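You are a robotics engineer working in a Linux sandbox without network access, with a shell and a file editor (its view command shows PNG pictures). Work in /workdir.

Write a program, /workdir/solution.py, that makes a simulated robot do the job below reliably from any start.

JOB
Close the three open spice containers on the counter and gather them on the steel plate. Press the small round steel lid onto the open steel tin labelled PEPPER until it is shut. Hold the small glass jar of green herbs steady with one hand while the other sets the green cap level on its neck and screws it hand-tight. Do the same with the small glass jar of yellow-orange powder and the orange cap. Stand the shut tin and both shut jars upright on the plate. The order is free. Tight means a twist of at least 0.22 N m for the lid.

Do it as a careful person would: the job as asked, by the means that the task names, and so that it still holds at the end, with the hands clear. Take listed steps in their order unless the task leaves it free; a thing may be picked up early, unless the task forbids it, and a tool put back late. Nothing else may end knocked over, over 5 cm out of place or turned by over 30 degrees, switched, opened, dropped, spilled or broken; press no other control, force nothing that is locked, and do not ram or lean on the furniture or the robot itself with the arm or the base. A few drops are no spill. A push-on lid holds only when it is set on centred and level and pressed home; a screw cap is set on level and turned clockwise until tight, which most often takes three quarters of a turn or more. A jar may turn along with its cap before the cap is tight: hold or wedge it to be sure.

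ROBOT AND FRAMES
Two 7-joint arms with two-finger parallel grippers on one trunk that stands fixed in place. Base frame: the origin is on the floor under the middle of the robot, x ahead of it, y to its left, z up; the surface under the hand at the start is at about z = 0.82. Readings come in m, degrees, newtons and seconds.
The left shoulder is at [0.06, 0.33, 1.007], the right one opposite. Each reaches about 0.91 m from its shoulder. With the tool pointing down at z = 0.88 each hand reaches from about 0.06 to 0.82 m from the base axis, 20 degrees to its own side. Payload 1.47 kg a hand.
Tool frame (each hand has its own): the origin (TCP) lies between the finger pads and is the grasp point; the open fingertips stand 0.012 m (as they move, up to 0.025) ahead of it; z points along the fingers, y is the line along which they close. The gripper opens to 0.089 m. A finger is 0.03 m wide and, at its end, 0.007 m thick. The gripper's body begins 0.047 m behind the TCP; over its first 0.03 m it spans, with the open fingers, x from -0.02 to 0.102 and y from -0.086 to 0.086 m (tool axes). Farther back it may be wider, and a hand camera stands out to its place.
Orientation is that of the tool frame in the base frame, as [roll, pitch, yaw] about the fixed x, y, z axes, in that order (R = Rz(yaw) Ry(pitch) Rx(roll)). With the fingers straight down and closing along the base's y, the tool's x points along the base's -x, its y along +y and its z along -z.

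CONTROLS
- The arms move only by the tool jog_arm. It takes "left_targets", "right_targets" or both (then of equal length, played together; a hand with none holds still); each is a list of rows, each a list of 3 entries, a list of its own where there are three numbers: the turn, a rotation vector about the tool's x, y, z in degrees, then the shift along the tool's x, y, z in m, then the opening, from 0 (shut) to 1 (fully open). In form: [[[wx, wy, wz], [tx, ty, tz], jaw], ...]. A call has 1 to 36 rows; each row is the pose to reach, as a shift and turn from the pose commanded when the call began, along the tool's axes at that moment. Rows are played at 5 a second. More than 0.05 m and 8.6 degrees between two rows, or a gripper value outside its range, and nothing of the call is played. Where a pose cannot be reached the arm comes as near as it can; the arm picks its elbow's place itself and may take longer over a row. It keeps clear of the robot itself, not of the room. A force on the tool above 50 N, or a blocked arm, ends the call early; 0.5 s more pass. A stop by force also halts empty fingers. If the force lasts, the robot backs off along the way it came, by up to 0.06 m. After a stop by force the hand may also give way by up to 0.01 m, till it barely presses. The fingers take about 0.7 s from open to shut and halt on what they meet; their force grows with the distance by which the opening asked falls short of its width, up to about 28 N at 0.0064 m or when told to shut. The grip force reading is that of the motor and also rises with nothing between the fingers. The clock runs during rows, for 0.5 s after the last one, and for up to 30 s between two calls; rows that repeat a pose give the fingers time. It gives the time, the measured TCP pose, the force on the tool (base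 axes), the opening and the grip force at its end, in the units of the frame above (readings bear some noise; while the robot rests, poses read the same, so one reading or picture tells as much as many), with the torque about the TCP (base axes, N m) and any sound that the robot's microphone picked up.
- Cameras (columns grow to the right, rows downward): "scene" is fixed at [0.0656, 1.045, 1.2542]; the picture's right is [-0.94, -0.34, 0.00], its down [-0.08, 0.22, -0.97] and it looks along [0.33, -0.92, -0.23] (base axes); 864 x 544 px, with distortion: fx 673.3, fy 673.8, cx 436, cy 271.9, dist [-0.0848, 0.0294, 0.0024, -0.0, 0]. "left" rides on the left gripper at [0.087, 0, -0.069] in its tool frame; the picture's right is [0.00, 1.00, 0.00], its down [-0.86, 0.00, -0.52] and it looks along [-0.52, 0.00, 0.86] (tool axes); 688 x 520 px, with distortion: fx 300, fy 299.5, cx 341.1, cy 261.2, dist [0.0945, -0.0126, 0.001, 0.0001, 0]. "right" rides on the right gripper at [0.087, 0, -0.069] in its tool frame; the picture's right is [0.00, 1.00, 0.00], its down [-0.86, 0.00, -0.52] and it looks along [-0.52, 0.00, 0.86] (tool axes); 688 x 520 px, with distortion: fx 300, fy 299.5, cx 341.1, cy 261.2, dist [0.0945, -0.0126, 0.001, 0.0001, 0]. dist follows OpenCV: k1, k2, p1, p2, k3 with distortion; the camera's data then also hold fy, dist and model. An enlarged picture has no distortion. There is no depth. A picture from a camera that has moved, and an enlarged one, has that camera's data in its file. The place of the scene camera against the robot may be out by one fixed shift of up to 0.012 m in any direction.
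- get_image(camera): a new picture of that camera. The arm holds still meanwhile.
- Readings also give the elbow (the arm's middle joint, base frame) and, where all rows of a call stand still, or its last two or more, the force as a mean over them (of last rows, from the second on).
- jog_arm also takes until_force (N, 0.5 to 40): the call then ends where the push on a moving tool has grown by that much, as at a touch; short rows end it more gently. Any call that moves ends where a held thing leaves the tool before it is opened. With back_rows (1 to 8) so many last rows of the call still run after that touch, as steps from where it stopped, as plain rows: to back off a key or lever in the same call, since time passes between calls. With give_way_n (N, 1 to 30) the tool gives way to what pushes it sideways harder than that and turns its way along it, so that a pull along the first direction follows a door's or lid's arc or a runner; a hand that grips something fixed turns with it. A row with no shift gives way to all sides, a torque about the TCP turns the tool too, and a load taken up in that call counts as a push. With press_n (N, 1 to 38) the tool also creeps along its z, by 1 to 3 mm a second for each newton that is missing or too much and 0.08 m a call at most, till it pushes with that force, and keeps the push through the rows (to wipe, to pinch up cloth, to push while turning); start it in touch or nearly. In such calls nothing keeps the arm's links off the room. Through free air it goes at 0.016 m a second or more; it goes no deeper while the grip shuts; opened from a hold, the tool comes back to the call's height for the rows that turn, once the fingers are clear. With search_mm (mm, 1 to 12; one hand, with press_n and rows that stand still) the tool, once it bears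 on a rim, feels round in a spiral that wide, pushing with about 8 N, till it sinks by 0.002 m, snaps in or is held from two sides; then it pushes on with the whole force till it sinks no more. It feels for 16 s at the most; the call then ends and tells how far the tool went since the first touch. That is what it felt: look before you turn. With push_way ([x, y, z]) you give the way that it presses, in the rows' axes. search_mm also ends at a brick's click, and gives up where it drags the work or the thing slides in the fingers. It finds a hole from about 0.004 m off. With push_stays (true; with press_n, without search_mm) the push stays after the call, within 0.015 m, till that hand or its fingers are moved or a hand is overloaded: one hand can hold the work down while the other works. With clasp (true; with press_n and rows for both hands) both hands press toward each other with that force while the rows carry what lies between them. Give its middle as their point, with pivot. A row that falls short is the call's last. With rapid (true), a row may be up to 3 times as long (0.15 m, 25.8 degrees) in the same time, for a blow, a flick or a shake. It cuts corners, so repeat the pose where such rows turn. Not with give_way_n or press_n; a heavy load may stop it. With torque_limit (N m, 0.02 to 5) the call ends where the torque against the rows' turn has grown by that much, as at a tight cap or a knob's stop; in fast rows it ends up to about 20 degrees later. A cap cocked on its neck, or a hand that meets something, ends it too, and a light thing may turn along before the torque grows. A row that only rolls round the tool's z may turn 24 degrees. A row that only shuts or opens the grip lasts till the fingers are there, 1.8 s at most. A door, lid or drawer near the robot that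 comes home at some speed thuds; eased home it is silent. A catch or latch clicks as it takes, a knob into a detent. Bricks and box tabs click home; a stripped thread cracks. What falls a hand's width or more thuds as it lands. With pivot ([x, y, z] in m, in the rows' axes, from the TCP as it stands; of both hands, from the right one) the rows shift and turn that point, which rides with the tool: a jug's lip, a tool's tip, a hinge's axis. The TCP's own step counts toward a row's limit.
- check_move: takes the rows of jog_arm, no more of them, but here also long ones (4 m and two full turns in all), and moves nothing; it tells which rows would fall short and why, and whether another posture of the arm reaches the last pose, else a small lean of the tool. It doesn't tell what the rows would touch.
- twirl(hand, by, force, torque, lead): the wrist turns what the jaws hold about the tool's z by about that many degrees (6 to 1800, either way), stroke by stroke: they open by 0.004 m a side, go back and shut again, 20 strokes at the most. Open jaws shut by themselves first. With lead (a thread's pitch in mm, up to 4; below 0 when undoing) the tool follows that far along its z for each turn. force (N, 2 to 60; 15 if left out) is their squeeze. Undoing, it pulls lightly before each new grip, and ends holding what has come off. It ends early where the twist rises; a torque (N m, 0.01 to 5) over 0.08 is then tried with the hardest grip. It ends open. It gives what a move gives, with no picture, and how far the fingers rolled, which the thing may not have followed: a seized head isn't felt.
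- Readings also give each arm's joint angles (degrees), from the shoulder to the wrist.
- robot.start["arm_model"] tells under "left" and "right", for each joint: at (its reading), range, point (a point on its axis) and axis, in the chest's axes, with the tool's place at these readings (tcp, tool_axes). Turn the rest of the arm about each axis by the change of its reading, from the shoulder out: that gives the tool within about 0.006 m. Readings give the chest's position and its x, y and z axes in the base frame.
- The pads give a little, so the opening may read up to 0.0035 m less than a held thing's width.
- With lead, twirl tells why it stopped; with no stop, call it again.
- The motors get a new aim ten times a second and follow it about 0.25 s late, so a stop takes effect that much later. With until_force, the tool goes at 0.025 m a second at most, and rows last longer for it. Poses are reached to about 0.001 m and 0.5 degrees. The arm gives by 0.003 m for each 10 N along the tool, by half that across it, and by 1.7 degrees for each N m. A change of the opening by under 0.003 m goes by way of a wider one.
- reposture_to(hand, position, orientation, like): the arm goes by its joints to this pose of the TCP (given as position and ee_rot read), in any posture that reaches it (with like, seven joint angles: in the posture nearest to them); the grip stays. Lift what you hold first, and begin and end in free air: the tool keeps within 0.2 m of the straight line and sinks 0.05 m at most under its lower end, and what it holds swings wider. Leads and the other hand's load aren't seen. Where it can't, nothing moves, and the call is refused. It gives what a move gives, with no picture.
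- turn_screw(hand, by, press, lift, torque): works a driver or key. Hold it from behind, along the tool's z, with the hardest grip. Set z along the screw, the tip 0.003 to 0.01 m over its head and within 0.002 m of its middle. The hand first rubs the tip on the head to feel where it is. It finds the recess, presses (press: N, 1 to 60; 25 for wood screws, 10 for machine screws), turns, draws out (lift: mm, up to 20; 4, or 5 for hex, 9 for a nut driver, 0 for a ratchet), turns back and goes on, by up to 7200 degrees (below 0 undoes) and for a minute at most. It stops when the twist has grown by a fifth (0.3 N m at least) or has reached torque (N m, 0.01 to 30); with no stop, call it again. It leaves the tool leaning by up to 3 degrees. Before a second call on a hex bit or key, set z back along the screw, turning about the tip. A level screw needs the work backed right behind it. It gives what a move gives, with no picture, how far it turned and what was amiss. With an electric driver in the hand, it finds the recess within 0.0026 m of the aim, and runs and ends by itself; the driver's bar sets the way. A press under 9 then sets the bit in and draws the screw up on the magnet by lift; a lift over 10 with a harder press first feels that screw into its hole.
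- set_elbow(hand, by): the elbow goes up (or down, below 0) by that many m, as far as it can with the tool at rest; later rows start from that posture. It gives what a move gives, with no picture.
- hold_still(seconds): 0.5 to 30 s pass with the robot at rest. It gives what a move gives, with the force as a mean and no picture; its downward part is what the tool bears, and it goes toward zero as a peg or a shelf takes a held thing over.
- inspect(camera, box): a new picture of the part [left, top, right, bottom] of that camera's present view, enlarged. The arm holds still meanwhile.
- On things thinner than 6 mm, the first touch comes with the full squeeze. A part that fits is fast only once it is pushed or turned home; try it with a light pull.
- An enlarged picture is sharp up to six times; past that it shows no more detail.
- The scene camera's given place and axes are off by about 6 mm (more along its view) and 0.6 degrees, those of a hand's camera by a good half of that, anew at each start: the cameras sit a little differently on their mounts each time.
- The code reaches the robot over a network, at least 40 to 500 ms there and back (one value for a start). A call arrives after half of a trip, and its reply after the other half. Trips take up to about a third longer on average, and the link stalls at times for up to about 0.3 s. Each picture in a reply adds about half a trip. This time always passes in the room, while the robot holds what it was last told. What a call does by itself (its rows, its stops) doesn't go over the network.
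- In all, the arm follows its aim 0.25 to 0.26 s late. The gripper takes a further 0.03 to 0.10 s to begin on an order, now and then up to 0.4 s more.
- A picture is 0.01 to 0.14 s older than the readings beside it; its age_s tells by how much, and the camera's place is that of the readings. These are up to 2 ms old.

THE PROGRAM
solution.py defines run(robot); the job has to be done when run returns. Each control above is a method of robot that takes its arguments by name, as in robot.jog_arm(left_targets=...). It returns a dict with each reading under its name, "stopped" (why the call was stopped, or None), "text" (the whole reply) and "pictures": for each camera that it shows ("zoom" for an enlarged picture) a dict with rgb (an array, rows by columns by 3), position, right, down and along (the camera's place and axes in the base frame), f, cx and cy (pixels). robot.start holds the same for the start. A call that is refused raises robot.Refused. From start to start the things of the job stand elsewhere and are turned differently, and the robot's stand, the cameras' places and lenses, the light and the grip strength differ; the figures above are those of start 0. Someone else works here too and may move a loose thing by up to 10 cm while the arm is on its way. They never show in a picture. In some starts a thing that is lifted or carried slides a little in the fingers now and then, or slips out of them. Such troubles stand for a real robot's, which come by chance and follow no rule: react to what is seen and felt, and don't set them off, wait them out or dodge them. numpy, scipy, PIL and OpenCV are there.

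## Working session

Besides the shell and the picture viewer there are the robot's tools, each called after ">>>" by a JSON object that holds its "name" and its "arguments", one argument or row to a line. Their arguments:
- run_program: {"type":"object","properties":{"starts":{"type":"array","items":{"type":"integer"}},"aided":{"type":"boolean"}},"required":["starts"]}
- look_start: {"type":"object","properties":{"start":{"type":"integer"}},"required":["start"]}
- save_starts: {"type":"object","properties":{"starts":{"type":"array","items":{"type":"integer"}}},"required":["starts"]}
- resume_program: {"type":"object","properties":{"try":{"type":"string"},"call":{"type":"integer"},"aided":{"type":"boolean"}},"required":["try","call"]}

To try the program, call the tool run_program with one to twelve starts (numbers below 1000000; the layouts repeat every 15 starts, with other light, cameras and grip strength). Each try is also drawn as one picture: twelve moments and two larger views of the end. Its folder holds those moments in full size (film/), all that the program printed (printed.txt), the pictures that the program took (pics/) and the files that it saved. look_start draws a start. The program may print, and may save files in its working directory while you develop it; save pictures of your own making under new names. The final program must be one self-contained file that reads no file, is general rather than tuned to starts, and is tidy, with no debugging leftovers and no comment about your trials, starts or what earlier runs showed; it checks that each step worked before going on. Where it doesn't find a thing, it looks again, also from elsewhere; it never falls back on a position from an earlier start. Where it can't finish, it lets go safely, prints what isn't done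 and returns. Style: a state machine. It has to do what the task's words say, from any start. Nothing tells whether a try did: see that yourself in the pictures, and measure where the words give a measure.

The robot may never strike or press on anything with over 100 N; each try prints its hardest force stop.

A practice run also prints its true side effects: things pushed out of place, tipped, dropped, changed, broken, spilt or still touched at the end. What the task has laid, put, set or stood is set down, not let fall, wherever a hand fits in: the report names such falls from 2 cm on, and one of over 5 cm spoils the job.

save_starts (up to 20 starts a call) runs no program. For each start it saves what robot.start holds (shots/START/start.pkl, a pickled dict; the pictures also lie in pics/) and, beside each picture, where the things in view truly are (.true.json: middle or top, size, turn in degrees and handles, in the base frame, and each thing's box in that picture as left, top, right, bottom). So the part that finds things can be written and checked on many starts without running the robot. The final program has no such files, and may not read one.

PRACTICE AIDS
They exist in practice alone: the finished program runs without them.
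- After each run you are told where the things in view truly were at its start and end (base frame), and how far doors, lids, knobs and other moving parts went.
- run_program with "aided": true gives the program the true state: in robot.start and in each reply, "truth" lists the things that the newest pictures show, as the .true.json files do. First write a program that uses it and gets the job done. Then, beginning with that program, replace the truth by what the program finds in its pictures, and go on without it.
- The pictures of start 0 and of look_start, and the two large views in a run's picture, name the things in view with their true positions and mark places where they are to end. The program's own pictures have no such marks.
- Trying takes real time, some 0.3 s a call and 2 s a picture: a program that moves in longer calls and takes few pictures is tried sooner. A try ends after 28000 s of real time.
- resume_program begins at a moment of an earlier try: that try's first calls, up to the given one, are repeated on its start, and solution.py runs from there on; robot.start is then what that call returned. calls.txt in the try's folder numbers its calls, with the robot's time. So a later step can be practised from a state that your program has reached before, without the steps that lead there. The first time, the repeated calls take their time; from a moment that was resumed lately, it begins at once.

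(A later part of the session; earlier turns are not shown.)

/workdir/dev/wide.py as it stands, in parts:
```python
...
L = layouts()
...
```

```bash
cd /workdir && cat dev/p2_vision.py dev/p2b_survey.py
```

```text
# ---------------------------------------------------------------- what the things look like

@dataclass(frozen=True)
class Shape:
    """A round thing: its size, the rings (radius, height) that make its outline, and its colour."""
    radius: float
    height: float
    rings: tuple
    colour: str


CAP_RINGS = ((0.0192, 0.001), (0.0192, 0.016))
JAR_RINGS = ((0.0210, 0.004), (0.0213, 0.070), (0.0170, 0.098))
LID_RINGS = ((0.0385, 0.0125),)
SHAPES = {
    "plate": Shape(0.104, 0.020, ((0.104, 0.020),), "steel"),
    "tin": Shape(0.036, 0.075, ((0.036, 0.075),), "steel"),
    "lid": Shape(0.0395, 0.014, LID_RINGS, "steel"),
    "green jar": Shape(0.0215, 0.100, JAR_RINGS, "olive"),
    "orange jar": Shape(0.0215, 0.100, JAR_RINGS, "yellow"),
    "green cap": Shape(0.0195, 0.018, CAP_RINGS, "green"),
    "orange cap": Shape(0.0195, 0.018, CAP_RINGS, "orange"),
}


def sample(image, pixels):
    """The image's values at these (column, row) places, 0 outside of it."""
    flat = pixels.reshape(-1, 2).astype(np.float32)
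    padded = np.resize(flat, (math.ceil(len(flat) / 1024), 1024, 2))
    values = cv2.remap(image, padded, None, cv2.INTER_LINEAR)
    return values.reshape(-1, *image.shape[2:])[:len(flat)].reshape(*pixels.shape[:-1], *image.shape[2:])


class View:
    """A picture and its camera. `mount` is the shift and turn by which the camera sits off its given place."""

    def __init__(self, picture, mount=np.zeros(6)):
        self.rgb = picture["rgb"].astype(np.float32)
        self.given_axes = np.column_stack([picture["right"], picture["down"], picture["along"]])
        self.given_origin = np.array(picture["position"])
        self.focal = np.array([picture["f"], picture.get("fy", picture["f"])])
        self.centre = np.array([picture["cx"], picture["cy"]])
        self.k1, self.k2 = picture.get("dist", (0.0, 0.0))[:2]
        self.remount(mount)

    def remount(self, mount):
        self.origin = self.given_origin + self.given_axes @ mount[:3]
        self.axes = self.given_axes @ Rotation.from_rotvec(mount[3:]).as_matrix()

    def project(self, points):
        local = (points - self.origin) @ self.axes
        flat = local[..., :2] / np.maximum(local[..., 2:], 1e-3)
        spread = np.minimum((flat ** 2).sum(-1, keepdims=True), 3.0)
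        return flat * (1 + self.k1 * spread + self.k2 * spread ** 2) * self.focal + self.centre

    def scale(self, point):
        """Pixels to the metre at this point."""
        return self.focal[0] / max((point - self.origin) @ self.axes[:, 2], 0.01)

    def signal(self, colour):
        """An image that is high on a thing of this colour and low on the dark counter."""
        red, green, blue = np.moveaxis(self.rgb, -1, 0)
        if colour == "steel":
            return np.log(self.rgb.mean(-1) + 20.0)
        tint = {"green": green - red, "olive": green - blue, "orange": red - blue, "yellow": red - blue}[colour]
        return 2.0 * tint / (self.rgb.max(-1) + 60.0)


def outline(view, shape, foot, axes=np.eye(3), count=96):
    """Points on the outline of a thing as this view sees it, in the thing's own frame, and the outward normals in the picture."""
    angles = np.linspace(0, 2 * np.pi, count, endpoint=False)
    points = np.concatenate([np.column_stack([r * np.cos(angles), r * np.sin(angles), np.full(count, z)])
                             for r, z in shape.rings])
    pixels = view.project(foot + points @ axes.T)
    hull = ConvexHull(pixels).vertices
    hull = np.append(hull, hull[0])
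    along = np.append(0.0, np.cumsum(np.linalg.norm(np.diff(pixels[hull], axis=0), axis=1)))
    even = np.linspace(0, along[-1], count, endpoint=False)
    points = np.column_stack([np.interp(even, along, points[hull, k]) for k in range(3)])
    pixels = view.project(foot + points @ axes.T)
    tangents = np.roll(pixels, -1, 0) - np.roll(pixels, 1, 0)
    normals = np.column_stack([tangents[:, 1], -tangents[:, 0]])
    return points, normals / np.linalg.norm(normals, axis=1, keepdims=True)


def edge_slopes(image, blur):
    smooth = cv2.GaussianBlur(image, (0, 0), blur)
    return np.dstack([cv2.Sobel(smooth, cv2.CV_32F, 1, 0), cv2.Sobel(smooth, cv2.CV_32F, 0, 1)]) * (blur * 2.5 / 8)


def find_edges(slopes, pixels, normals, span):
    """For each outline point, the place of the steepest fall within `span` pixels along its normal, and that fall."""
    steps = np.linspace(-span, span, 41)
    places = pixels[:, None] + steps[:, None] * normals[:, None]
    falls = -(sample(slopes, places) * normals[:, None]).sum(-1)
    best, rows = falls.argmax(1), np.arange(len(pixels))
    return places[rows, best], np.where((best > 0) & (best < 40), falls[rows, best], 0.0)


def fit_standing(view, shape, guess, search=0.02):
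    """Fit an upright thing's outline near `guess`, its foot's middle.

    Gives that foot, the share of the outline that shows as an edge, and those outline points with their edges.
    """
    image, scale = view.signal(shape.colour), view.scale(guess + shape.height * UP)
    points, normals = outline(view, shape, guess)
    shifts = np.stack(np.meshgrid(*[np.arange(-search, search + 1e-6, 0.001)] * 2, [0.0]), -1).reshape(-1, 3)
    coarse = edge_slopes(image, max(1.0, 0.0007 * scale))
    falls = -(sample(coarse, view.project(guess + shifts[:, None] + points)) * normals).sum(-1)
    foot = guess + shifts[np.clip(falls, 0.0, 0.4).mean(1).argmax()]
    fine = edge_slopes(image, max(0.8, 0.0002 * scale))
    for span in (0.003, 0.002, 0.0012):
        points, normals = outline(view, shape, foot)
        edges, falls = find_edges(fine, view.project(foot + points), normals, max(span * scale, 2.0))
        weights = np.clip(falls / 0.3, 0.0, 1.0)

        def misfit(place):
            return ((view.project(place + points) - edges) * normals).sum(1) / scale

        foot = least_squares(lambda place: np.append(weights * misfit(place), 0.02 * (place[2] - guess[2])),
                             foot, loss="cauchy", f_scale=0.0003, x_scale=0.001).x
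    shown = (falls > 0.15) & (np.abs(misfit(foot)) < max(0.0008, 1.0 / scale))
    return foot, shown.mean(), (points[shown], normals[shown], edges[shown])


# ---------------------------------------------------------------- finding things in wide views

def ramp(values, low, high):
    return np.clip((values - low) / (high - low), 0.0, 1.0)


def arc(inner, outer, z, first=0.0, last=345.0, count=24):
    """Pairs of points on either side of a ring's edge: away from the camera, across, and up."""
    angles = np.radians(np.linspace(first, last, count))
    rays = np.column_stack([np.cos(angles), np.sin(angles), np.zeros(count)])
    return np.stack([inner * rays + z * UP, outer * rays + z * UP], 1)


def flanks(inner, outer, heights):
    return np.concatenate([arc(inner, outer, z, 90.0, 270.0, 2) for z in heights])


def probes(name, slack):
    """Groups of (mask, point pairs); on the thing the mask is high at each first point and low at the second."""
    shape = SHAPES[name]
    radius, z = shape.rings[0]
    if name == "tin":
        return [("ridge", arc(radius - 0.0006, radius + slack + 0.003, z)),
                ("ridge", arc(radius - 0.0006, radius - slack - 0.004, z))]
    if shape.colour == "steel":
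        return [("steel", arc(radius - slack, radius + slack, z))]
    if name.endswith("cap"):
        return [(shape.colour, np.concatenate([arc(0.014, 0.023 + slack, 0.016, -90.0, 90.0, 7),
                                               arc(0.012, 0.023 + slack, 0.002, 90.0, 270.0, 7)]))]
    wide = 0.024 + slack
    return [(shape.colour, np.concatenate([flanks(0.011, wide, (0.054, 0.061, 0.068)), flanks(0.003, wide, (0.058, 0.066))])),
            (shape.colour + " or label", np.concatenate([flanks(0.012, wide, (0.022, 0.036)),
                                                         arc(0.012, wide, 0.008, 90.0, 270.0, 7)]))]


class WideView(View):
    """A hand camera's whole picture, with masks for the colours of the things."""

    HUES = {"green": (98.0, 155.0, 0.22), "olive": (56.0, 92.0, 0.22), "orange": (14.0, 46.0, 0.34), "yellow": (31.0, 56.0, 0.50)}

    def __init__(self, picture, mount):
        super().__init__(picture, mount)
        hue, saturation, value = np.moveaxis(cv2.cvtColor(self.rgb / 255.0, cv2.COLOR_RGB2HSV), -1, 0)
        label = ramp(value, 0.5, 0.7) * ramp(saturation, 0.35, 0.25)
        self.masks = {"steel": np.log(self.rgb.min(-1) + 20.0) / 0.7}
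        self.masks["ridge"] = 2.0 * self.masks["steel"]
        for colour, (first, last, least) in self.HUES.items():
            self.masks[colour] = (ramp(hue, first - 4, first + 4) * ramp(hue, last + 4, last - 4)
                                  * ramp(saturation, least - 0.08, least + 0.08) * ramp(value, 0.15, 0.3))
            self.masks[colour + " or label"] = np.maximum(self.masks[colour], label)
        self.masks = {key: mask.astype(np.float32) for key, mask in self.masks.items()}
        self.clear = np.ones(hue.shape, np.float32)
        rows, columns = hue.shape
        for side in (-1, 1):
            finger = np.array([(108, 50), (180, 50), (345, 200), (345, 260), (108, 260)]) * (side, 1) + self.centre
            cv2.fillPoly(self.clear, [finger.astype(np.int32)], 0.0)
        cv2.rectangle(self.clear, (0, 0), (columns - 1, rows - 1), 0.0, 4)

    def likeness(self, name, feet, slack):
        """How much the picture looks like this thing standing at each of these places, and how much of it would show."""
        away = (feet - self.origin) * (1.0, 1.0, 0.0) + (1e-6, 0.0, 0.0)
        away /= np.linalg.norm(away, axis=1, keepdims=True)
        frames = np.stack([away, np.cross(UP, away), np.broadcast_to(UP, away.shape)], 1)
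        scores, shown = [], []
        for key, pairs in probes(name, slack):
            pixels = self.project(feet[:, None] + pairs.reshape(-1, 3) @ frames).reshape(len(feet), -1, 2, 2)
            mask, seen = self.masks[key], sample(self.clear, pixels[:, :, 0])
            peaks = cv2.dilate(mask, np.ones((3, 3) if slack > 0.003 else (2, 2), np.uint8)) if key == "ridge" else mask
            contrast = np.clip(sample(peaks, pixels[:, :, 0]) - sample(mask, pixels[:, :, 1]), -0.5, 1.0)
            scores.append(np.maximum((contrast * seen).sum(1) / (seen.sum(1) + 0.5), 0.0))
            shown.append(seen.mean(1))
        return np.prod(scores, 0) ** (1.0 / len(scores)), np.mean(shown, 0) ** 2


def candidates(views, name, floor=COUNTER):
    """The likeliest places of a thing within the robot's reach, as (score, xy), best first."""
    grid = np.stack(np.meshgrid(np.arange(0.24, 0.82, 0.005), np.arange(-0.64, 0.56, 0.005), [floor]), -1).reshape(-1, 3)
    nearby = np.stack(np.meshgrid(*[np.linspace(-0.0075, 0.0075, 11)] * 2, [0.0]), -1).reshape(-1, 3)

    def pooled(results):
        scores, shown = np.array(results).transpose(1, 0, 2)
        return (scores * shown).sum(0) / (shown.sum(0) + 0.15)

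    rough = pooled([view.likeness(name, grid, 0.005) for view in views])
    found = []
    for _ in range(8):
        peak = grid[rough.argmax()]
        rough[np.linalg.norm(grid - peak, axis=1) < 0.025] = -1.0
        results = [view.likeness(name, peak + nearby, 0.0025) for view in views]
        bests = [(score * shown).argmax() for score, shown in results]
        weights = np.array([score[k] * shown[k] for k, (score, shown) in zip(bests, results)]) + 1e-6
        score = pooled([(score[[k]], shown[[k]]) for k, (score, shown) in zip(bests, results)])[0]
        found.append((score, (peak + weights @ nearby[bests] / weights.sum())[:2]))
    return sorted(found, key=lambda candidate: -candidate[0])
```

```bash
cd /workdir && cat dev/tour.py dev/t_cal.py dev/data.py dev/wide.py dev/t_wide.py
```

```text
import pickle
def run(robot):
    link = Link(robot); arms = {s: Arm(link, s) for s in ("left", "right")}
    log = []
    def keep(side, tag, reply, key):
        a = arms[side]
        log.append(dict(side=side, tag=tag, pic=reply["pictures"][key], pos=a.position, axes=a.axes, truth=reply["truth"]))
    def find(name, truth):
        return [np.array(t["centre"][:2]) for t in truth if t["name"] == name]
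    for s, y in (("left", 0.15), ("right", -0.17)):
        arms[s].go([0.42, y, 1.2], 180, 90, rest=1); print(arms[s].read("joint angles"))
    truth = []
    for s in arms:
        r = link.call("get_image", camera=s); keep(s, "survey", r, s); truth += r["truth"]
    def look(side, tag, xy, top, half, az, z=None):
        a = arms[side]
        p = at(xy - 0.057 * heading(az), z or max(0.97, top + 0.12))
        a.go(at(a.aim, max(a.aim[2], 1.0)))
        a.go(at(p, max(p[2], 1.0)), az, 90); a.go(p, rest=1)
        c = np.array([[0, 1, 0], [-0.8564, 0, -0.5163], [-0.5163, 0, 0.8564]]) @ (a.axes.T @ (at(xy, top) - a.position) - [0.087, 0, -0.069])
        u, v, w = 341 + 300 * c[0] / c[2], 261 + 300 * c[1] / c[2], 300 * half / c[2]
        r = link.call("inspect", camera=side, box=[max(0, int(u - w * 1.32)), max(0, int(v - w)), min(688, int(u + w * 1.32)), min(520, int(v + w))])
        keep(side, tag, r, "zoom")
    def tour(side, items):
        for k, (tag, xy, top, half) in enumerate(items):
            for rel in ((-60, 60) if k % 2 else (60, -60)):
                try: look(side, tag, xy, top, half, radial(side, xy) + rel)
                except Trouble as e: print(tag, e)
    try:
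        arms["right"].go([0.33, -0.5, 1.18], 90)
        tour("left", [("lid", find("pepper tin lid", truth)[0], 0.834, 0.06), ("tin", find("pepper tin", truth)[0], 0.895, 0.06)])
        plate = find("steel dinner plate", truth)[0]
        look("left", "plate", plate, 0.84, 0.15, radial("left", plate), 1.08)
        arms["left"].go([0.33, 0.5, 1.18], -60)
        caps = sorted(find("lid", truth), key=lambda p: -p[1]); jars = sorted(find("spice jar", truth), key=lambda p: -p[1])
        tour("right", [("orange jar", jars[-1], 0.92, 0.045), ("orange cap", caps[-1], 0.838, 0.04), ("green cap", caps[0], 0.838, 0.04), ("green jar", jars[0], 0.92, 0.045)])
    finally:
        pickle.dump(log, open("log.pkl", "wb"))
from t_fit import *
np.set_printoptions(precision=2, suppress=True, linewidth=200)
groups = {}
for e in D:
    if e['tag'] in ('survey', 'plate'): continue
    v = View(e['pic']); sh = SHAPES[e['tag']]; t = at(true_xy(e), COUNTER)
    foot, q, _ = fit_standing(v, sh, t + [0.008, -0.006, 0])
    h = sh.rings[min(1, len(sh.rings) - 1)][1]
    top = foot + h * UP; hit = v.origin + (top - v.origin) * (COUNTER + h - v.origin[2]) / (top[2] - v.origin[2])
    groups.setdefault((e['start'], e['side']), {}).setdefault(e['tag'], []).append((e['axes'][:2, :2], (hit - t)[:2] * 1000, (foot - t)[2] * 1000, q))
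for k, G in groups.items():
    s = ''
    for tag, L in G.items():
        if len(L) < 2: continue
        x = np.linalg.solve(np.vstack([np.hstack([l[0], np.eye(2)]) for l in L]), np.concatenate([l[1] for l in L]))
        s += f' | {tag[0]}{tag.split()[-1]} b {x[0]:.1f} {x[1]:.1f} w {x[2]:.1f} {x[3]:.1f} z {np.mean([l[2] for l in L]):.0f}'
    print(k[0], k[1][0], s)
import pickle, glob, numpy as np, cv2
def load(pattern='009'):
    out = []
    for f in sorted(glob.glob(f'/workdir/runs/{pattern}_start*/log.pkl')):
        s = int(f.split('start')[1].split('/')[0])
        for e in pickle.load(open(f, 'rb')): e['start'] = s; out.append(e)
    return out
def sheet(ims, cols, W, out, labels=None):
    ims = [cv2.resize(i, (W, int(i.shape[0] * W / i.shape[1])), interpolation=cv2.INTER_AREA) for i in ims]
    H = max(i.shape[0] for i in ims); M = np.zeros((H * ((len(ims) + cols - 1) // cols), W * cols, 3), np.uint8)
    for k, i in enumerate(ims):
        i = np.ascontiguousarray(i[:, :, ::-1])
        if labels: cv2.putText(i, str(labels[k]), (3, 12), cv2.FONT_HERSHEY_SIMPLEX, 0.42, (0, 255, 255), 1)
        M[(k // cols) * H:(k // cols) * H + i.shape[0], (k % cols) * W:(k % cols + 1) * W] = i
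    cv2.imwrite(out, M)
from core import *
from data import *
import json
def layouts():
    L = {}
    for s in range(15):
        d = {}
        for ss in [s] + [k for k in range(100, 120) if k % 15 == s]:
            for c in ('scene', 'left', 'right'):
                for t in json.load(open(f'/workdir/shots/{ss}/pics/000_{c}.true.json'))['things']:
                    d.setdefault(t['name'], set()).add(tuple(t['centre'][:2]))
        caps = sorted(d['lid'], key=lambda p: -p[1]); jars = sorted(d['spice jar'], key=lambda p: -p[1])
        L[s] = {'plate': list(d['steel dinner plate'])[0], 'tin': list(d['pepper tin'])[0], 'lid': list(d['pepper tin lid'])[0], 'green jar': jars[0], 'orange jar': jars[1], 'green cap': caps[0], 'orange cap': caps[1]}
    return L
L = layouts()
def sets():
    out = []
    for s in list(range(15)) + list(range(100, 120)):
        st = pickle.load(open(f'/workdir/shots/{s}/start.pkl', 'rb'))
        out.append((s, [st['pictures']['left'], st['pictures']['right']]))
    D = [e for e in load() if e['tag'] == 'survey']
    for k in range(0, len(D), 2): out.append((D[k]['start'], [D[k]['pic'], D[k + 1]['pic']]))
    return out
if __name__ == '__main__':
    S = {}
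    for s, pics in sets():
        T = dict(L[s % 15]); g = np.array(T['green cap']); T['ginger'] = g + (-0.04, -0.57); T['onion'] = g + (0.03, -0.51)
        for p in pics:
            v = View(p); hsv = cv2.cvtColor(v.rgb / 255, cv2.COLOR_RGB2HSV)
            for n, z in [('green cap', 0.014), ('orange cap', 0.014), ('green jar', 0.062), ('orange jar', 0.062), ('ginger', 0.02), ('onion', 0.04), ('lid', 0.013)]:
                P = at(T[n], COUNTER + z) + np.array([[a, b, 0] for a in (-.007, 0, .007) for b in (-.007, 0, .007)])
                px = v.project(P)
                if px[:, 0].min() < 5 or px[:, 0].max() > 680 or px[:, 1].max() > 315: continue
                S.setdefault(n, []).append(np.median(sample(hsv, px), 0))
    np.set_printoptions(precision=2, suppress=True)
    for n, a in S.items(): print(n.ljust(11), len(a), *np.percentile(a, [0, 5, 50, 95, 100], axis=0).T)
from wide import *
import time, sys
R = {}
t0 = time.time()
for s, pics in sets():
    V = [WideView(p, np.zeros(6)) for p in pics]
    for n in (sys.argv[1:] or SHAPES):
        C = candidates(V, n); t = L[s % 15][n]
        good = [c for c in C if distance(c[1], t) < 0.02]; bad = [c for c in C if distance(c[1], t) >= 0.045] or [(0, np.zeros(2))]
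        R.setdefault(n, []).append((good[0][0] if good else 0, bad[0][0], distance(good[0][1], t) if good else 0, s, np.round(bad[0][1] - L[s % 15]['green cap'], 2).tolist()))
print(time.time() - t0)
for n, r in R.items():
    a = np.array([x[:3] for x in r])
    print(n, 'true', np.percentile(a[:, 0], [0, 10, 50]).round(2), 'false', np.percentile(a[:, 1], [50, 90, 100]).round(2), 'err', np.percentile(a[:, 2], [50, 100]).round(4))
    print('    ', [(x[3], round(float(x[0]), 2), round(float(x[1]), 2), x[4]) for x in sorted(r, key=lambda x: x[0] - x[1])[:4]])
```

```bash
cd /workdir && cat dev/kin.py dev/t_fit.py && cd dev && python -c "
from wide import *
for s in L:
    print(s, {k: tuple(np.round(v,3).tolist()) for k,v in L[s].items()})
" && python t_cal.py; nproc; ls ../runs
```

```text
import pickle, math, numpy as np
from scipy.spatial.transform import Rotation as Rot
from lib0 import frame
class Chain:
    def __init__(s, m, chest):
        s.q0 = np.radians(m['at']); s.lo, s.hi = np.radians(m['range']).T
        s.pt = np.array(m['point']) + chest; s.ax = np.array(m['axis']); s.ax /= np.linalg.norm(s.ax, axis=1)[:, None]
        s.p0 = np.array(m['tcp']) + chest; s.R0 = np.array(m['tool_axes']).T
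    def fk(s, q):
        Rs = Rot.from_rotvec(s.ax * (q - s.q0)[:, None]).as_matrix()
        R = np.eye(3); t = np.zeros(3); P = []; A = []
        for k in range(7):
            P.append(R @ s.pt[k] + t); A.append(R @ s.ax[k])
            t = t + R @ (s.pt[k] - Rs[k] @ s.pt[k]); R = R @ Rs[k]
        return R @ s.p0 + t, R @ s.R0, np.array(P), np.array(A)
    def ik(s, p, R, q):
        q = q.copy()
        for it in range(80):
            pp, RR, P, A = s.fk(q)
            e = np.r_[p - pp, 0.3 * Rot.from_matrix(R @ RR.T).as_rotvec()]
            if np.linalg.norm(e) < 5e-4: return q
            J = np.vstack([np.cross(A, pp - P).T, 0.3 * A.T])
            dq = J.T @ np.linalg.solve(J @ J.T + 1e-4 * np.eye(6), e)
            q = np.clip(q + dq * min(1, 0.4 / np.abs(dq).max()), s.lo + 0.05, s.hi - 0.05)
        return None
if __name__ == '__main__':
    st = pickle.load(open('/workdir/shots/0/start.pkl', 'rb'))
    c = Chain(st['arm_model']['left'], np.array(st['chest position']))
    seed = np.radians([17.6, -20.8, 0.9, 155.0, 111.5, 56.3, -137.3])
    np.set_printoptions(precision=2, suppress=True, linewidth=200)
    print(c.fk(seed)[0], c.fk(seed)[2][3:], c.fk(seed)[3][5])
    for xy in [(0.38, 0.1), (0.43, 0.0), (0.55, -0.1), (0.42, -0.17), (0.44, -0.3), (0.55, -0.38), (0.39, -0.5)]:
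        rad = math.degrees(math.atan2(xy[1] - 0.33, xy[0] - 0.06))
        print(xy, 'radial', round(rad), round(math.hypot(xy[0] - 0.06, xy[1] - 0.33), 2))
        for az in (-120, -105, -90, -75, -60, -45):
            q = c.ik(np.array([*xy, 0.877]), frame(az, 8), seed)
            if q is None: print('  ', az, None); continue
            _, _, P, A = c.fk(q)
            print('  ', az, np.degrees(q).round(), 'J6', P[5], 'ax6', A[5], 'elbow', P[3])
from core import *
from data import *
import sys
D = load()
NAME = {'lid': 'pepper tin lid', 'tin': 'pepper tin', 'plate': 'steel dinner plate', 'cap': 'lid', 'jar': 'spice jar'}
def true_xy(e):
    c = e['pos'][:2] + 0.057 * e['axes'][:2, 0]
    T = [np.array(t['centre'][:2]) for t in e['truth'] if t['name'] == NAME[e['tag'].split()[-1]]]
    return min(T, key=lambda p: distance(p, c))
if __name__ == '__main__':
    np.set_printoptions(precision=1, suppress=True, linewidth=200)
    strips = {}
    for e in D:
        if e['tag'] == 'survey': continue
        v = View(e['pic']); sh = SHAPES[e['tag']]; t = at(true_xy(e), COUNTER)
        foot, q, _ = fit_standing(v, sh, t + [0.008, -0.006, 0])
        top = foot + sh.height * UP; hit = v.origin + (top - v.origin) * (COUNTER + sh.height - v.origin[2]) / (top[2] - v.origin[2])
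        if e['start'] in (15, 16): print(e['start'], e['tag'].ljust(11), e['axes'].T @ (foot - t) * 1000, (e['axes'].T @ (hit - t))[:2] * 1000, round(q, 2))
        r, z = sh.rings[min(1, len(sh.rings) - 1)]
        A, R = np.meshgrid(np.linspace(0, 2 * np.pi, 420), r + np.linspace(0.005, -0.007, 60))
        P = foot + (np.stack([R * np.cos(A), R * np.sin(A), 0 * R], -1) @ (e['axes'] * [1, 1, -1]).T) + z * UP
        s = sample(v.rgb, v.project(P)).astype(np.uint8); s[25, ::20] = (255, 0, 0)
        strips.setdefault(e['tag'], []).append(s)
    M = np.hstack([np.vstack([s for tag in ('lid', 'tin', 'green cap', 'orange jar', 'green jar') for s in strips[tag][k::6][:2]]) for k in range(3)])
    cv2.imwrite('/workdir/pics/m.png', M[:, :, ::-1])
0 {'plate': (0.692, 0.041), 'tin': (0.429, 0.116), 'lid': (0.5, 0.27), 'green jar': (0.434, -0.005), 'orange jar': (0.443, -0.289), 'green cap': (0.55, 0.03), 'orange cap': (0.58, -0.17)}
1 {'plate': (0.59, 0.14), 'tin': (0.359, 0.135), 'lid': (0.4, 0.32), 'green jar': (0.356, -0.032), 'orange jar': (0.415, -0.275), 'green cap': (0.45, 0.08), 'orange cap': (0.48, -0.12)}
2 {'plate': (0.64, 0.04), 'tin': (0.395, 0.005), 'lid': (0.45, 0.22), 'green jar': (0.445, -0.12), 'orange jar': (0.386, -0.498), 'green cap': (0.5, -0.02), 'orange cap': (0.53, -0.22)}
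3 {'plate': (0.69, 0.09), 'tin': (0.513, 0.161), 'lid': (0.5, 0.27), 'green jar': (0.591, -0.086), 'orange jar': (0.549, -0.322), 'green cap': (0.55, 0.03), 'orange cap': (0.58, -0.17)}
4 {'plate': (0.64, 0.14), 'tin': (0.585, 0.344), 'lid': (0.45, 0.32), 'green jar': (0.434, 0.013), 'orange jar': (0.4, -0.345), 'green cap': (0.5, 0.08), 'orange cap': (0.53, -0.12)}
5 {'plate': (0.69, 0.04), 'tin': (0.61, 0.302), 'lid': (0.5, 0.22), 'green jar': (0.474, -0.084), 'orange jar': (0.547, -0.384), 'green cap': (0.55, -0.02), 'orange cap': (0.58, -0.22)}
6 {'plate': (0.64, 0.09), 'tin': (0.396, 0.102), 'lid': (0.45, 0.27), 'green jar': (0.516, -0.1), 'orange jar': (0.487, -0.265), 'green cap': (0.5, 0.03), 'orange cap': (0.53, -0.17)}
7 {'plate': (0.64, 0.04), 'tin': (0.522, 0.315), 'lid': (0.45, 0.22), 'green jar': (0.498, -0.158), 'orange jar': (0.464, -0.367), 'green cap': (0.5, -0.02), 'orange cap': (0.53, -0.22)}
8 {'plate': (0.64, 0.09), 'tin': (0.467, 0.142), 'lid': (0.45, 0.27), 'green jar': (0.363, 0.104), 'orange jar': (0.592, -0.327), 'green cap': (0.5, 0.03), 'orange cap': (0.53, -0.17)}
9 {'plate': (0.64, 0.09), 'tin': (0.393, 0.125), 'lid': (0.45, 0.27), 'green jar': (0.467, -0.084), 'orange jar': (0.424, -0.294), 'green cap': (0.5, 0.03), 'orange cap': (0.53, -0.17)}
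10 {'plate': (0.69, 0.09), 'tin': (0.511, 0.119), 'lid': (0.5, 0.27), 'green jar': (0.541, -0.068), 'orange jar': (0.444, -0.314), 'green cap': (0.55, 0.03), 'orange cap': (0.58, -0.17)}
11 {'plate': (0.69, 0.04), 'tin': (0.475, -0.13), 'lid': (0.5, 0.22), 'green jar': (0.413, 0.065), 'orange jar': (0.514, -0.391), 'green cap': (0.55, -0.02), 'orange cap': (0.58, -0.22)}
12 {'plate': (0.64, 0.04), 'tin': (0.423, 0.089), 'lid': (0.45, 0.22), 'green jar': (0.554, -0.145), 'orange jar': (0.422, -0.174), 'green cap': (0.5, -0.02), 'orange cap': (0.53, -0.22)}
13 {'plate': (0.638, 0.274), 'tin': (0.582, 0.083), 'lid': (0.45, 0.32), 'green jar': (0.379, 0.101), 'orange jar': (0.353, -0.188), 'green cap': (0.5, 0.08), 'orange cap': (0.53, -0.12)}
14 {'plate': (0.64, 0.14), 'tin': (0.559, 0.31), 'lid': (0.45, 0.32), 'green jar': (0.433, 0.01), 'orange jar': (0.43, -0.139), 'green cap': (0.5, 0.08), 'orange cap': (0.53, -0.12)}
15 l  | llid b -4.6 -0.6 w 0.4 -0.2 z -3 | ttin b -4.6 -0.4 w 0.2 -0.0 z 1
15 r  | ojar b -2.0 -4.2 w -0.1 0.0 z 4 | ocap b -2.0 -4.1 w 0.1 0.2 z 3 | gcap b -2.0 -3.9 w -0.3 0.1 z 1
16 l  | llid b -0.6 1.3 w 0.5 -0.3 z -5 | ttin b -0.7 1.3 w 0.2 -0.2 z -2
16 r  | ojar b 1.9 -4.2 w 0.6 -0.0 z 9 | ocap b 2.1 -4.3 w 0.6 -0.3 z 9 | gcap b 2.1 -4.2 w 0.6 -0.3 z 7 | gjar b 1.8 -4.8 w 0.8 0.0 z 3
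17 l  | llid b 4.2 0.2 w -0.2 -0.0 z 0 | ttin b 4.0 0.5 w -0.3 -0.0 z 4
17 r  | ojar b -3.2 0.3 w -0.7 -0.2 z -6 | ocap b -3.1 0.4 w -0.5 0.3 z -6 | gcap b -3.0 0.5 w -0.6 -0.0 z -9 | gjar b -3.2 0.5 w -1.0 -0.2 z -7
18 l  | llid b 0.9 -1.2 w 0.5 -0.2 z -3 | ttin b 0.7 -1.2 w 0.4 -0.4 z 0
18 r  | ojar b -0.1 -0.2 w 0.4 0.3 z 6 | ocap b 0.2 -0.2 w 0.3 0.3 z 5 | gcap b 0.1 -0.2 w 0.3 0.3 z 3 | gjar b -0.2 -0.1 w 0.3 0.4 z 4
19 l  | llid b 5.2 -0.0 w 0.1 -0.0 z -6 | ttin b 5.0 0.1 w 0.2 0.1 z -2
19 r  | ojar b 1.1 -1.1 w -0.2 -0.1 z 6 | ocap b 1.5 -1.1 w -0.2 0.1 z 5 | gcap b 1.6 -1.2 w -0.2 -0.0 z 3 | gjar b 1.3 -1.3 w -0.0 -0.2 z 4
20 l  | llid b -5.3 2.1 w 0.3 -0.6 z -5 | ttin b -5.2 2.2 w 0.1 -0.6 z -2
20 r  | ojar b 5.5 0.7 w 0.3 -0.2 z 9 | ocap b 5.5 0.6 w 0.5 -0.3 z 9 | gcap b 5.8 0.7 w 0.1 -0.3 z 7 | gjar b 5.7 0.5 w 0.1 -0.4 z 8
21 l  | llid b 0.6 -1.7 w 0.7 -0.1 z 2 | ttin b 0.5 -1.7 w 0.4 -0.2 z 5
21 r  | ojar b -0.3 1.7 w -0.1 -0.5 z 9 | ocap b -0.3 1.7 w 0.3 -0.3 z 8 | gcap b -0.1 1.7 w -0.0 -0.3 z 7 | gjar b -0.2 1.4 w 0.3 -0.6 z 8
22 l  | llid b 2.5 -0.2 w 0.2 -0.3 z -5 | ttin b 2.5 -0.3 w 0.2 -0.1 z -2
22 r  | ojar b 2.9 -0.6 w -0.1 -0.4 z 1 | ocap b 2.9 -0.8 w 0.3 -0.4 z -1 | gcap b 3.0 -0.8 w 0.2 -0.5 z -2 | gjar b 2.7 -0.5 w 0.1 -0.4 z -1
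2
002_start0
003_start10
004_start11
005_start11
006_start11
007_start11
008_start11
009_start15
009_start16
009_start17
009_start18
009_start19
009_start20
009_start21
009_start22
```

View /workdir/start0/pics/000_scene.png

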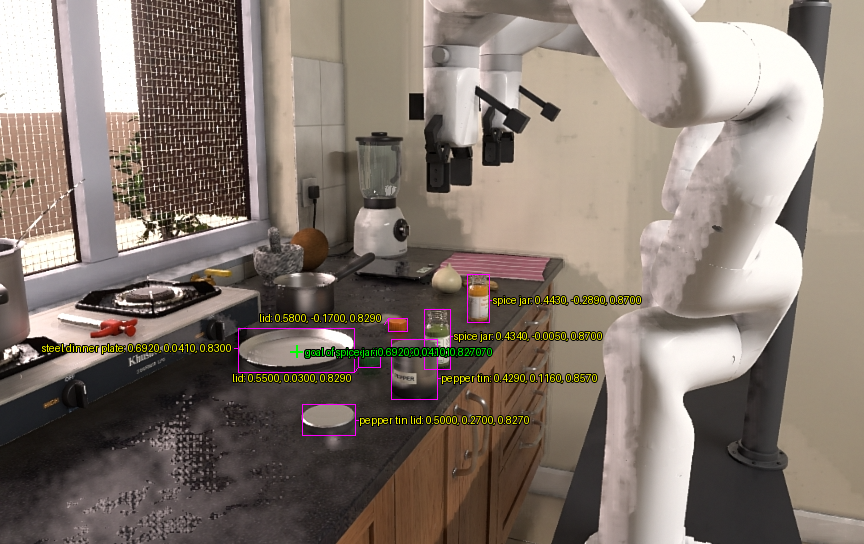

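View /workdir/start0/pics/000_right.png

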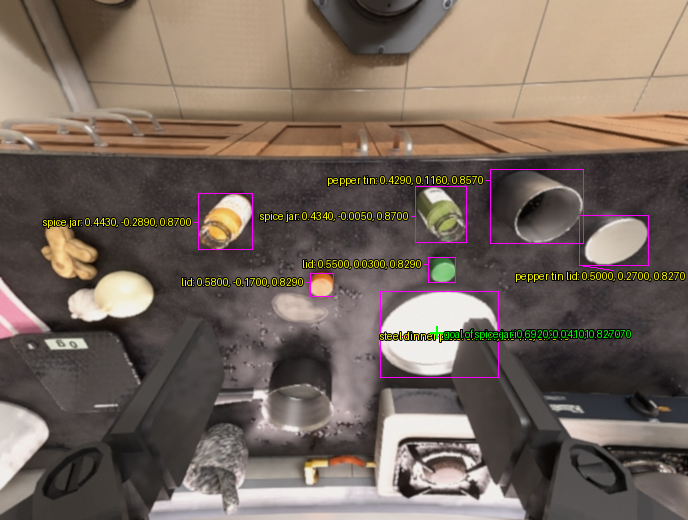

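```bash
cd /workdir && cat dev/lib0.py dev/e3.py dev/e4.py dev/e5.py dev/e6.py dev/e7.py; ls runs/008_start11 runs/008_start11/*; cat runs/008_start11/printed.txt | cut -c1-260 | head -60
```

```text
import math, pickle, time
import numpy as np
import cv2
from scipy.spatial.transform import Rotation as Rot

def frame(azimuth, tilt=90.0):
    a, t = math.radians(azimuth), math.radians(tilt)
    h = np.array([math.cos(a), math.sin(a), 0.0]); up = np.array([0, 0, 1.0])
    z = math.cos(t) * h - math.sin(t) * up
    x = math.sin(t) * h + math.cos(t) * up
    return np.column_stack([x, np.cross(z, x), z])

class Rig:
    def __init__(self, robot):
        self.robot = robot; self.last = robot.start; self.n = 0
        self.jaw = {h: (1.0 if robot.start[h + '_gripper_width'] > 0.085 else 0.0) for h in ('left', 'right')}
        self.cmd = {h: self.pose(h) for h in ('left', 'right')}
    def call(self, name, show=False, **kw):
        r = getattr(self.robot, name)(**kw); self.n += 1
        if 'left_position' in r and 'right_position' in r: self.last = r
        if show:
            extra = [l for l in r['text'].split('\n') if not l.startswith(('left_', 'right_', 'chest', 'time_s'))]
            print(self.n, name, {k: v for k, v in kw.items() if 'targets' not in k}, '->', extra)
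        return r
    def pose(self, h):
        return np.array(self.last[h + '_position']), Rot.from_euler('xyz', self.last[h + '_ee_rot'], degrees=True).as_matrix()
    def sync(self, h): self.cmd[h] = self.pose(h)
    def rows(self, h, p, R, jaw, step=0.04, turn=8.0):
        p0, R0 = self.cmd[h]
        d = R0.T @ (np.asarray(p) - p0); w = Rot.from_matrix(R0.T @ R).as_rotvec(degrees=True)
        n = max(1, math.ceil(np.linalg.norm(d) / step), math.ceil(np.linalg.norm(w) / turn))
        return [[(w * k / n).tolist(), (d * k / n).tolist(), jaw] for k in range(1, n + 1)]
    def go(self, h, p=None, R=None, jaw=None, step=0.04, turn=8.0, show=False, rest=0, **kw):
        if jaw is not None: self.jaw[h] = jaw
        p = self.cmd[h][0] if p is None else np.array(p, float)
        R = self.cmd[h][1] if R is None else R
        rows = self.rows(h, p, R, self.jaw[h], step, turn)
        rows += rows[-1:] * rest
        r = self.call('jog_arm', show=show, **{h + '_targets': rows}, **kw)
        self.cmd[h] = (p, R)
        if r['stopped'] or 'press_n' in kw: self.sync(h)
        return r
    def repose(self, h, p, R, like=None):
        kw = {} if like is None else {'like': like}
        r = self.call('reposture_to', hand=h, position=list(map(float, p)), orientation=Rot.from_matrix(R).as_euler('xyz', degrees=True).tolist(), **kw)
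        self.cmd[h] = (np.array(p, float), R)
    def zoom(self, cam, p, half):
        pos, R = self.pose(cam)
        c = np.array([[0, 1, 0], [-0.8564, 0, -0.5163], [-0.5163, 0, 0.8564]]) @ (R.T @ (np.array(p) - pos) - [0.087, 0, -0.069])
        u, v, w = 341 + 300 * c[0] / c[2], 261 + 300 * c[1] / c[2], 300 * half / c[2]
        return self.call('inspect', camera=cam, box=[max(0, int(u - w * 1.32)), max(0, int(v - w)), min(688, int(u + w * 1.32)), min(520, int(v + w))])
    def brief(self, h, tag=''):
        r = self.last
        print(self.n, tag, h[0], 't', r['time_s'], r[h + '_position'], r[h + '_ee_rot'], 'F', r[h + '_force'], 'T', r[h + '_ft_torque'], 'w', r[h + '_gripper_width'], 'g', r[h + '_grip_force'], 'stop', r['stopped'])

def run(robot):
    g = Rig(robot)
    jar = np.array([0.413, 0.065]); cap = np.array([0.55, -0.02]); tin = np.array([0.475, -0.13]); lid = np.array([0.5, 0.22])
    g.go('left', [*lid, 0.93], frame(90)); g.zoom('left', [*lid, 0.83], 0.06)
    g.go('left', [0.42, 0.3, 1.1], frame(0))
    g.go('right', [*tin, 1.1], frame(45))
    g.go('right', [*tin, 0.97], frame(-60)); g.zoom('right', [*tin, 0.87], 0.07)
    g.go('right', [*jar, 1.0], frame(-90)); g.zoom('right', [*jar, 0.88], 0.06)
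    g.go('right', [*cap, 1.0], frame(-30))
    g.go('right', [*cap, 0.92], jaw=0.7); g.zoom('right', [*cap, 0.83], 0.04)
    g.go('right', [*cap, 0.847], step=0.02, rest=1); g.brief('right', 'at cap')
    g.go('right', jaw=0.0); g.brief('right', 'grip')
    g.go('right', [*cap, 1.0]); g.brief('right', 'lifted')
    R = frame(-90, 6)
    p = np.array([*jar, 0.878]) - 0.006 * R[:, 2]
    g.repose('left', p - 0.08 * R[:, 2] + [0, 0, 0.12], R, [11, 12, -12, 149, 88, 85, -161]); print(g.last['left_joint angles'])
    g.go('left', p - 0.08 * R[:, 2], step=0.02, until_force=6, show=True); g.brief('left', 'down'); print(g.last['left_joint angles'])
    g.call('get_image', camera='left')
    g.go('left', p, step=0.02, rest=1); g.brief('left', 'in')
    g.go('left', jaw=0.0); g.brief('left', 'hold')
    g.call('get_image', camera='left')
    g.go('right', [*jar, 1.0], frame(-90), show=True); g.brief('right', 'over')
    g.go('right', [*jar, 0.96], rest=1, show=True); g.brief('right', 'over')
    g.call('get_image', camera='left'); g.call('get_image', camera='right'); g.call('get_image', camera='scene')
    for s in (-1, 1):
        g.call('check_move', right_targets=[[[0, 0, s * a], [0, 0, 0.028], 0.0] for a in range(0, 181, 10)], show=True)
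    g.go('right', [*jar, 0.925], step=0.004, until_force=3, show=True); g.brief('right', 'touch'); g.brief('left')
    g.call('get_image', camera='left'); g.call('get_image', camera='right')

def run(robot):
    g = Rig(robot)
    g.jaw = {'left': 0.0, 'right': 0.0}
    total = 0
    def state(tag):
        r = g.last
        print(g.n, tag, total, 'z', r['right_position'], 'yaw', r['right_ee_rot'][2], 'F', r['right_force'], 'T', r['right_ft_torque'][2], 'LT', r['left_ft_torque'], 'w', r['right_gripper_width'], (r['stopped'] or '')[:90], [l for l in r['text'].split('\n') if not l.startswith(('left', 'right', 'chest', 'time_s', 'stopped'))])
    g.go('right', press_n=6, rest=5); state('press')
    az = -90
    for stroke in range(10):
        while az > -120:
            az -= 15
            r = g.go('right', R=frame(az), press_n=4, torque_limit=0.4, rest=2); total += 15; state('turn')
            if r['stopped']: break
        if r['stopped']: break
        g.go('right', jaw=0.55); az = -60
        g.go('right', R=frame(az), turn=20); g.go('right', jaw=0.0); state('regrip')
    g.call('hold_still', seconds=1); state('hold')
    g.call('get_image', camera='left')
    g.go('right', jaw=0.6); state('open')
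    g.call('get_image', camera='left')

def run(robot):
    g = Rig(robot)
    g.jaw = {'left': 0.0, 'right': 0.0}
    total = 0
    def truth():
        t = g.call('get_image', camera='left')['truth']
        print('   truth', [(x['name'], x['centre'], x['yaw'], x['tilt']) for x in t if 'yaw' in x and abs(x['centre'][0] - 0.413) < 0.02])
    def state(tag):
        r = g.last
        print(g.n, tag, total, r['right_position'][2], 'yaw', r['right_ee_rot'][2], 'F', r['right_force'][2], 'T', r['right_ft_torque'][2], 'LT', r['left_ft_torque'][2], 'w', r['right_gripper_width'], r['right_grip_force'], r['left_grip_force'], (r['stopped'] or ''), [l for l in r['text'].split('\n') if not l.startswith(('left', 'right', 'chest', 'time_s', 'stopped'))])
    truth()
    p = g.cmd['right'][0].copy(); az = -90
    for stroke in range(3):
        g.go('right', p - [0, 0, 0.001], frame(az - 70), turn=12); total += 70; state('turn'); az = -90
        p[2] -= 0.0007
        g.go('right', jaw=0.55); g.go('right', p, frame(az), turn=20); g.go('right', jaw=0.0); state('regrip'); 
    truth()
    for k in range(16):
        az -= 4; total += 4
        g.go('right', p, frame(az), rest=3); state('fine')
        if k % 4 == 3: truth()
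    g.go('right', jaw=0.6); state('open'); truth()

def run(robot):
    g = Rig(robot)
    g.jaw = {'left': 0.0, 'right': 0.0}
    def truth(cam, at):
        t = g.call('get_image', camera=cam)['truth']
        print('   truth', [(x['name'], x['centre'], x['yaw'], x['tilt']) for x in t if 'yaw' in x and np.hypot(x['centre'][0] - at[0], x['centre'][1] - at[1]) < 0.03])
    def state(h, tag):
        r = g.last
        print(g.n, tag, r['time_s'], r[h + '_position'], r[h + '_ee_rot'], 'F', r[h + '_force'], 'T', r[h + '_ft_torque'], 'w', r[h + '_gripper_width'], [l[:150] for l in r['text'].split('\n') if not l.startswith(('left', 'right', 'chest', 'time_s', 'stopped in row'))])
    jar = np.array([0.4132, 0.0657])
    for off in (0.005, 0.0035, 0.0025, 0.0015):
        g.go('right', [jar[0], jar[1] - off, 0.952], frame(-90), rest=1)
        g.go('right', [jar[0], jar[1] - off, 0.928], step=0.002, until_force=3); state('right', off)
        if g.last['right_position'][2] < 0.938: break
    truth('left', jar)
    g.go('right', jaw=0.7); g.go('right', [*jar, 1.05]); g.go('right', [0.4, -0.3, 1.1], frame(0))
    g.go('left', jaw=1.0); truth('left', jar)
    g.go('left', [0.413, 0.16, 0.89]); g.go('left', [0.413, 0.16, 1.05])
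    tin = np.array([0.475, -0.13]); lid = np.array([0.5, 0.22])
    g.repose('left', [*lid, 1.05], frame(0))
    g.go('left', [*lid, 0.87]); g.go('left', [*lid, 0.8385], step=0.004, until_force=4); state('left', 'at lid')
    g.go('left', jaw=0.0); state('left', 'grip')
    g.go('left', [*lid, 1.0]); g.go('left', [*tin, 1.0]); g.go('left', [*tin, 0.925]); truth('left', tin)
    for off in (0.005, 0.0035, 0.0025, 0.0015):
        g.go('left', [tin[0] + off, tin[1], 0.92], rest=1)
        g.go('left', [tin[0] + off, tin[1], 0.895], step=0.002, until_force=3); state('left', off)
        truth('left', tin)
        if g.last['left_position'][2] < 0.9105: break
    for f in (8, 16, 24, 34):
        g.go('left', press_n=f, rest=6); state('left', f'press {f}')
    truth('left', tin)
    g.call('hold_still', seconds=1); state('left', 'still')
    g.go('left', g.cmd['left'][0] + [0, 0, 0.015], step=0.005, rest=4); state('left', 'lifted'); truth('left', tin)

def run(robot):
    g = Rig(robot)
    g.jaw = {'left': 0.0, 'right': 0.7}
    def truth(cam, at):
        t = g.call('get_image', camera=cam)['truth']
        print('   truth', [(x['name'], x['centre'], x['yaw'], x['tilt']) for x in t if 'yaw' in x and np.hypot(x['centre'][0] - at[0], x['centre'][1] - at[1]) < 0.03])
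    def state(h, tag):
        r = g.last
        print(g.n, tag, r['time_s'], r[h + '_position'], r[h + '_ee_rot'], 'F', r[h + '_force'], 'T', r[h + '_ft_torque'], 'w', r[h + '_gripper_width'], [l[:250] for l in r['text'].split('\n') if not l.startswith(('left', 'right', 'chest', 'time_s', 'stopped in row'))])
    tin = np.array([0.475, -0.13])
    aim = np.array([tin[0] + 0.003, tin[1], 0.917])
    g.go('left', aim, frame(0), rest=1); state('left', 'hover')
    g.call('get_image', camera='left')
    g.go('left', aim - [0, 0, 0.02], step=0.002, until_force=2); state('left', 'touch')
    r = g.go('left', press_n=10, search_mm=4, rest=3); state('left', 'search'); truth('left', tin)
    g.go('left', jaw=1.0); state('left', 'open'); truth('left', tin)
    p = g.cmd['left'][0].copy()
    g.go('left', [p[0], p[1], 0.94]); g.go('left', jaw=0.3)
    g.go('left', [p[0], p[1], 0.91], step=0.002, until_force=3); state('left', 'touch top')
    for f in (8, 14, 20, 28, 36):
        g.go('left', press_n=f, rest=4); state('left', f'press {f}')
    g.go('left', [p[0], p[1], 0.96]); truth('left', tin)
    g.go('left', jaw=1.0); g.go('left', [p[0], p[1], 0.895], step=0.01, until_force=4); g.go('left', jaw=0.0); state('left', 'grip')
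    g.call('hold_still', seconds=1); state('left', 'still')
    g.go('left', g.cmd['left'][0] + [0, 0, 0.015], step=0.005, rest=4); state('left', 'lifted'); truth('left', tin)
runs/008_start11/calls.txt
runs/008_start11/film.png
runs/008_start11/printed.txt
runs/008_start11/solution.py

runs/008_start11:
calls.txt
film
film.png
pics
printed.txt
solution.py

runs/008_start11/film:
00_41s.png
01_46s.png
02_52s.png
03_58s.png
04_63s.png
05_68s.png
06_81s.png
07_92s.png
08_99s.png
09_106s.png
10_112s.png
11_118s.png

runs/008_start11/pics:
060_left.json
060_left.png
065_left.json
065_left.png
067_left.json
067_left.png
079_left.json
079_left.png
086_left.json
086_left.png
1 hover 79.1 [0.4777, -0.1305, 0.9169] [180.0, 0.0, 0.1] F [-0.6, -0.5, 0.0] T [-0.01, 0.01, 0.0] w 0.079 []
3 touch 81.0 [0.478, -0.1305, 0.9127] [180.0, 0.0, 0.1] F [0.0, -0.1, 0.3] T [-0.03, 0.0, 0.02] w 0.079 []
4 search 92.0 [0.4732, -0.1321, 0.9003] [-179.7, -0.3, 1.0] F [-0.7, 0.3, 1.2] T [-0.02, 0.0, 0.02] w 0.079 ['the left tool went since the first touch: [-0.0048, -0.0009, -0.0121]']
   truth [('pepper tin', [0.472, -0.132, 0.858], -148.0, 0), ('pepper tin lid', [0.473, -0.132, 0.893], -88.0, 0)]
6 open 93.4 [0.4731, -0.1322, 0.9003] [-179.7, -0.4, 1.0] F [-0.5, 0.8, 0.4] T [-0.02, 0.03, 0.02] w 0.0888 []
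   truth [('pepper tin', [0.472, -0.132, 0.857], -148.0, 0), ('pepper tin lid', [0.472, -0.132, 0.892], -88.0, 0)]
10 touch top 98.7 [0.4736, -0.132, 0.9248] [-179.8, -0.3, 0.9] F [0.8, 0.5, 0.5] T [-0.04, 0.02, 0.01] w 0.0269 []
11 press 8 100.5 [0.4737, -0.1323, 0.9244] [-179.9, -0.4, 0.9] F [-0.4, 1.8, 7.6] T [0.09, 0.07, -0.03] w 0.0269 []
12 press 14 102.2 [0.4736, -0.1327, 0.9231] [-179.9, -0.5, 0.9] F [-1.6, 3.8, 13.8] T [0.17, 0.09, 0.01] w 0.0274 ['heard: snap']
13 press 20 103.9 [0.4739, -0.1331, 0.9229] [-179.8, -0.6, 1.0] F [-3.0, 4.7, 19.9] T [0.35, 0.23, -0.03] w 0.028 []
14 press 28 105.6 [0.4741, -0.1336, 0.9228] [-179.9, -0.6, 1.0] F [-4.0, 5.7, 29.0] T [0.48, 0.36, -0.01] w 0.0285 []
15 press 36 107.3 [0.4745, -0.1342, 0.9225] [-179.8, -0.6, 1.0] F [-5.5, 9.4, 35.8] T [0.64, 0.43, 0.01] w 0.029 []
   truth [('pepper tin', [0.472, -0.132, 0.857], -149.0, 0), ('pepper tin lid', [0.472, -0.132, 0.891], -89.0, 0)]
20 grip 114.0 [0.4738, -0.131, 0.8957] [-179.8, -0.4, 0.9] F [0.3, -1.2, 1.0] T [0.02, 0.02, 0.02] w 0.0789 []
21 still 115.7 [0.4738, -0.131, 0.8957] [-179.8, -0.4, 0.9] F [0.2, 0.5, 0.7] T [-0.02, 0.01, 0.05] w 0.0789 []
22 lifted 117.9 [0.473, -0.1313, 0.9104] [-179.8, -0.4, 0.9] F [0.1, 0.2, -2.0] T [0.02, 0.0, 0.04] w 0.0789 []
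   truth [('pepper tin', [0.471, -0.131, 0.872], -149.0, 0), ('pepper tin lid', [0.471, -0.131, 0.906], -89.0, 0)]
```

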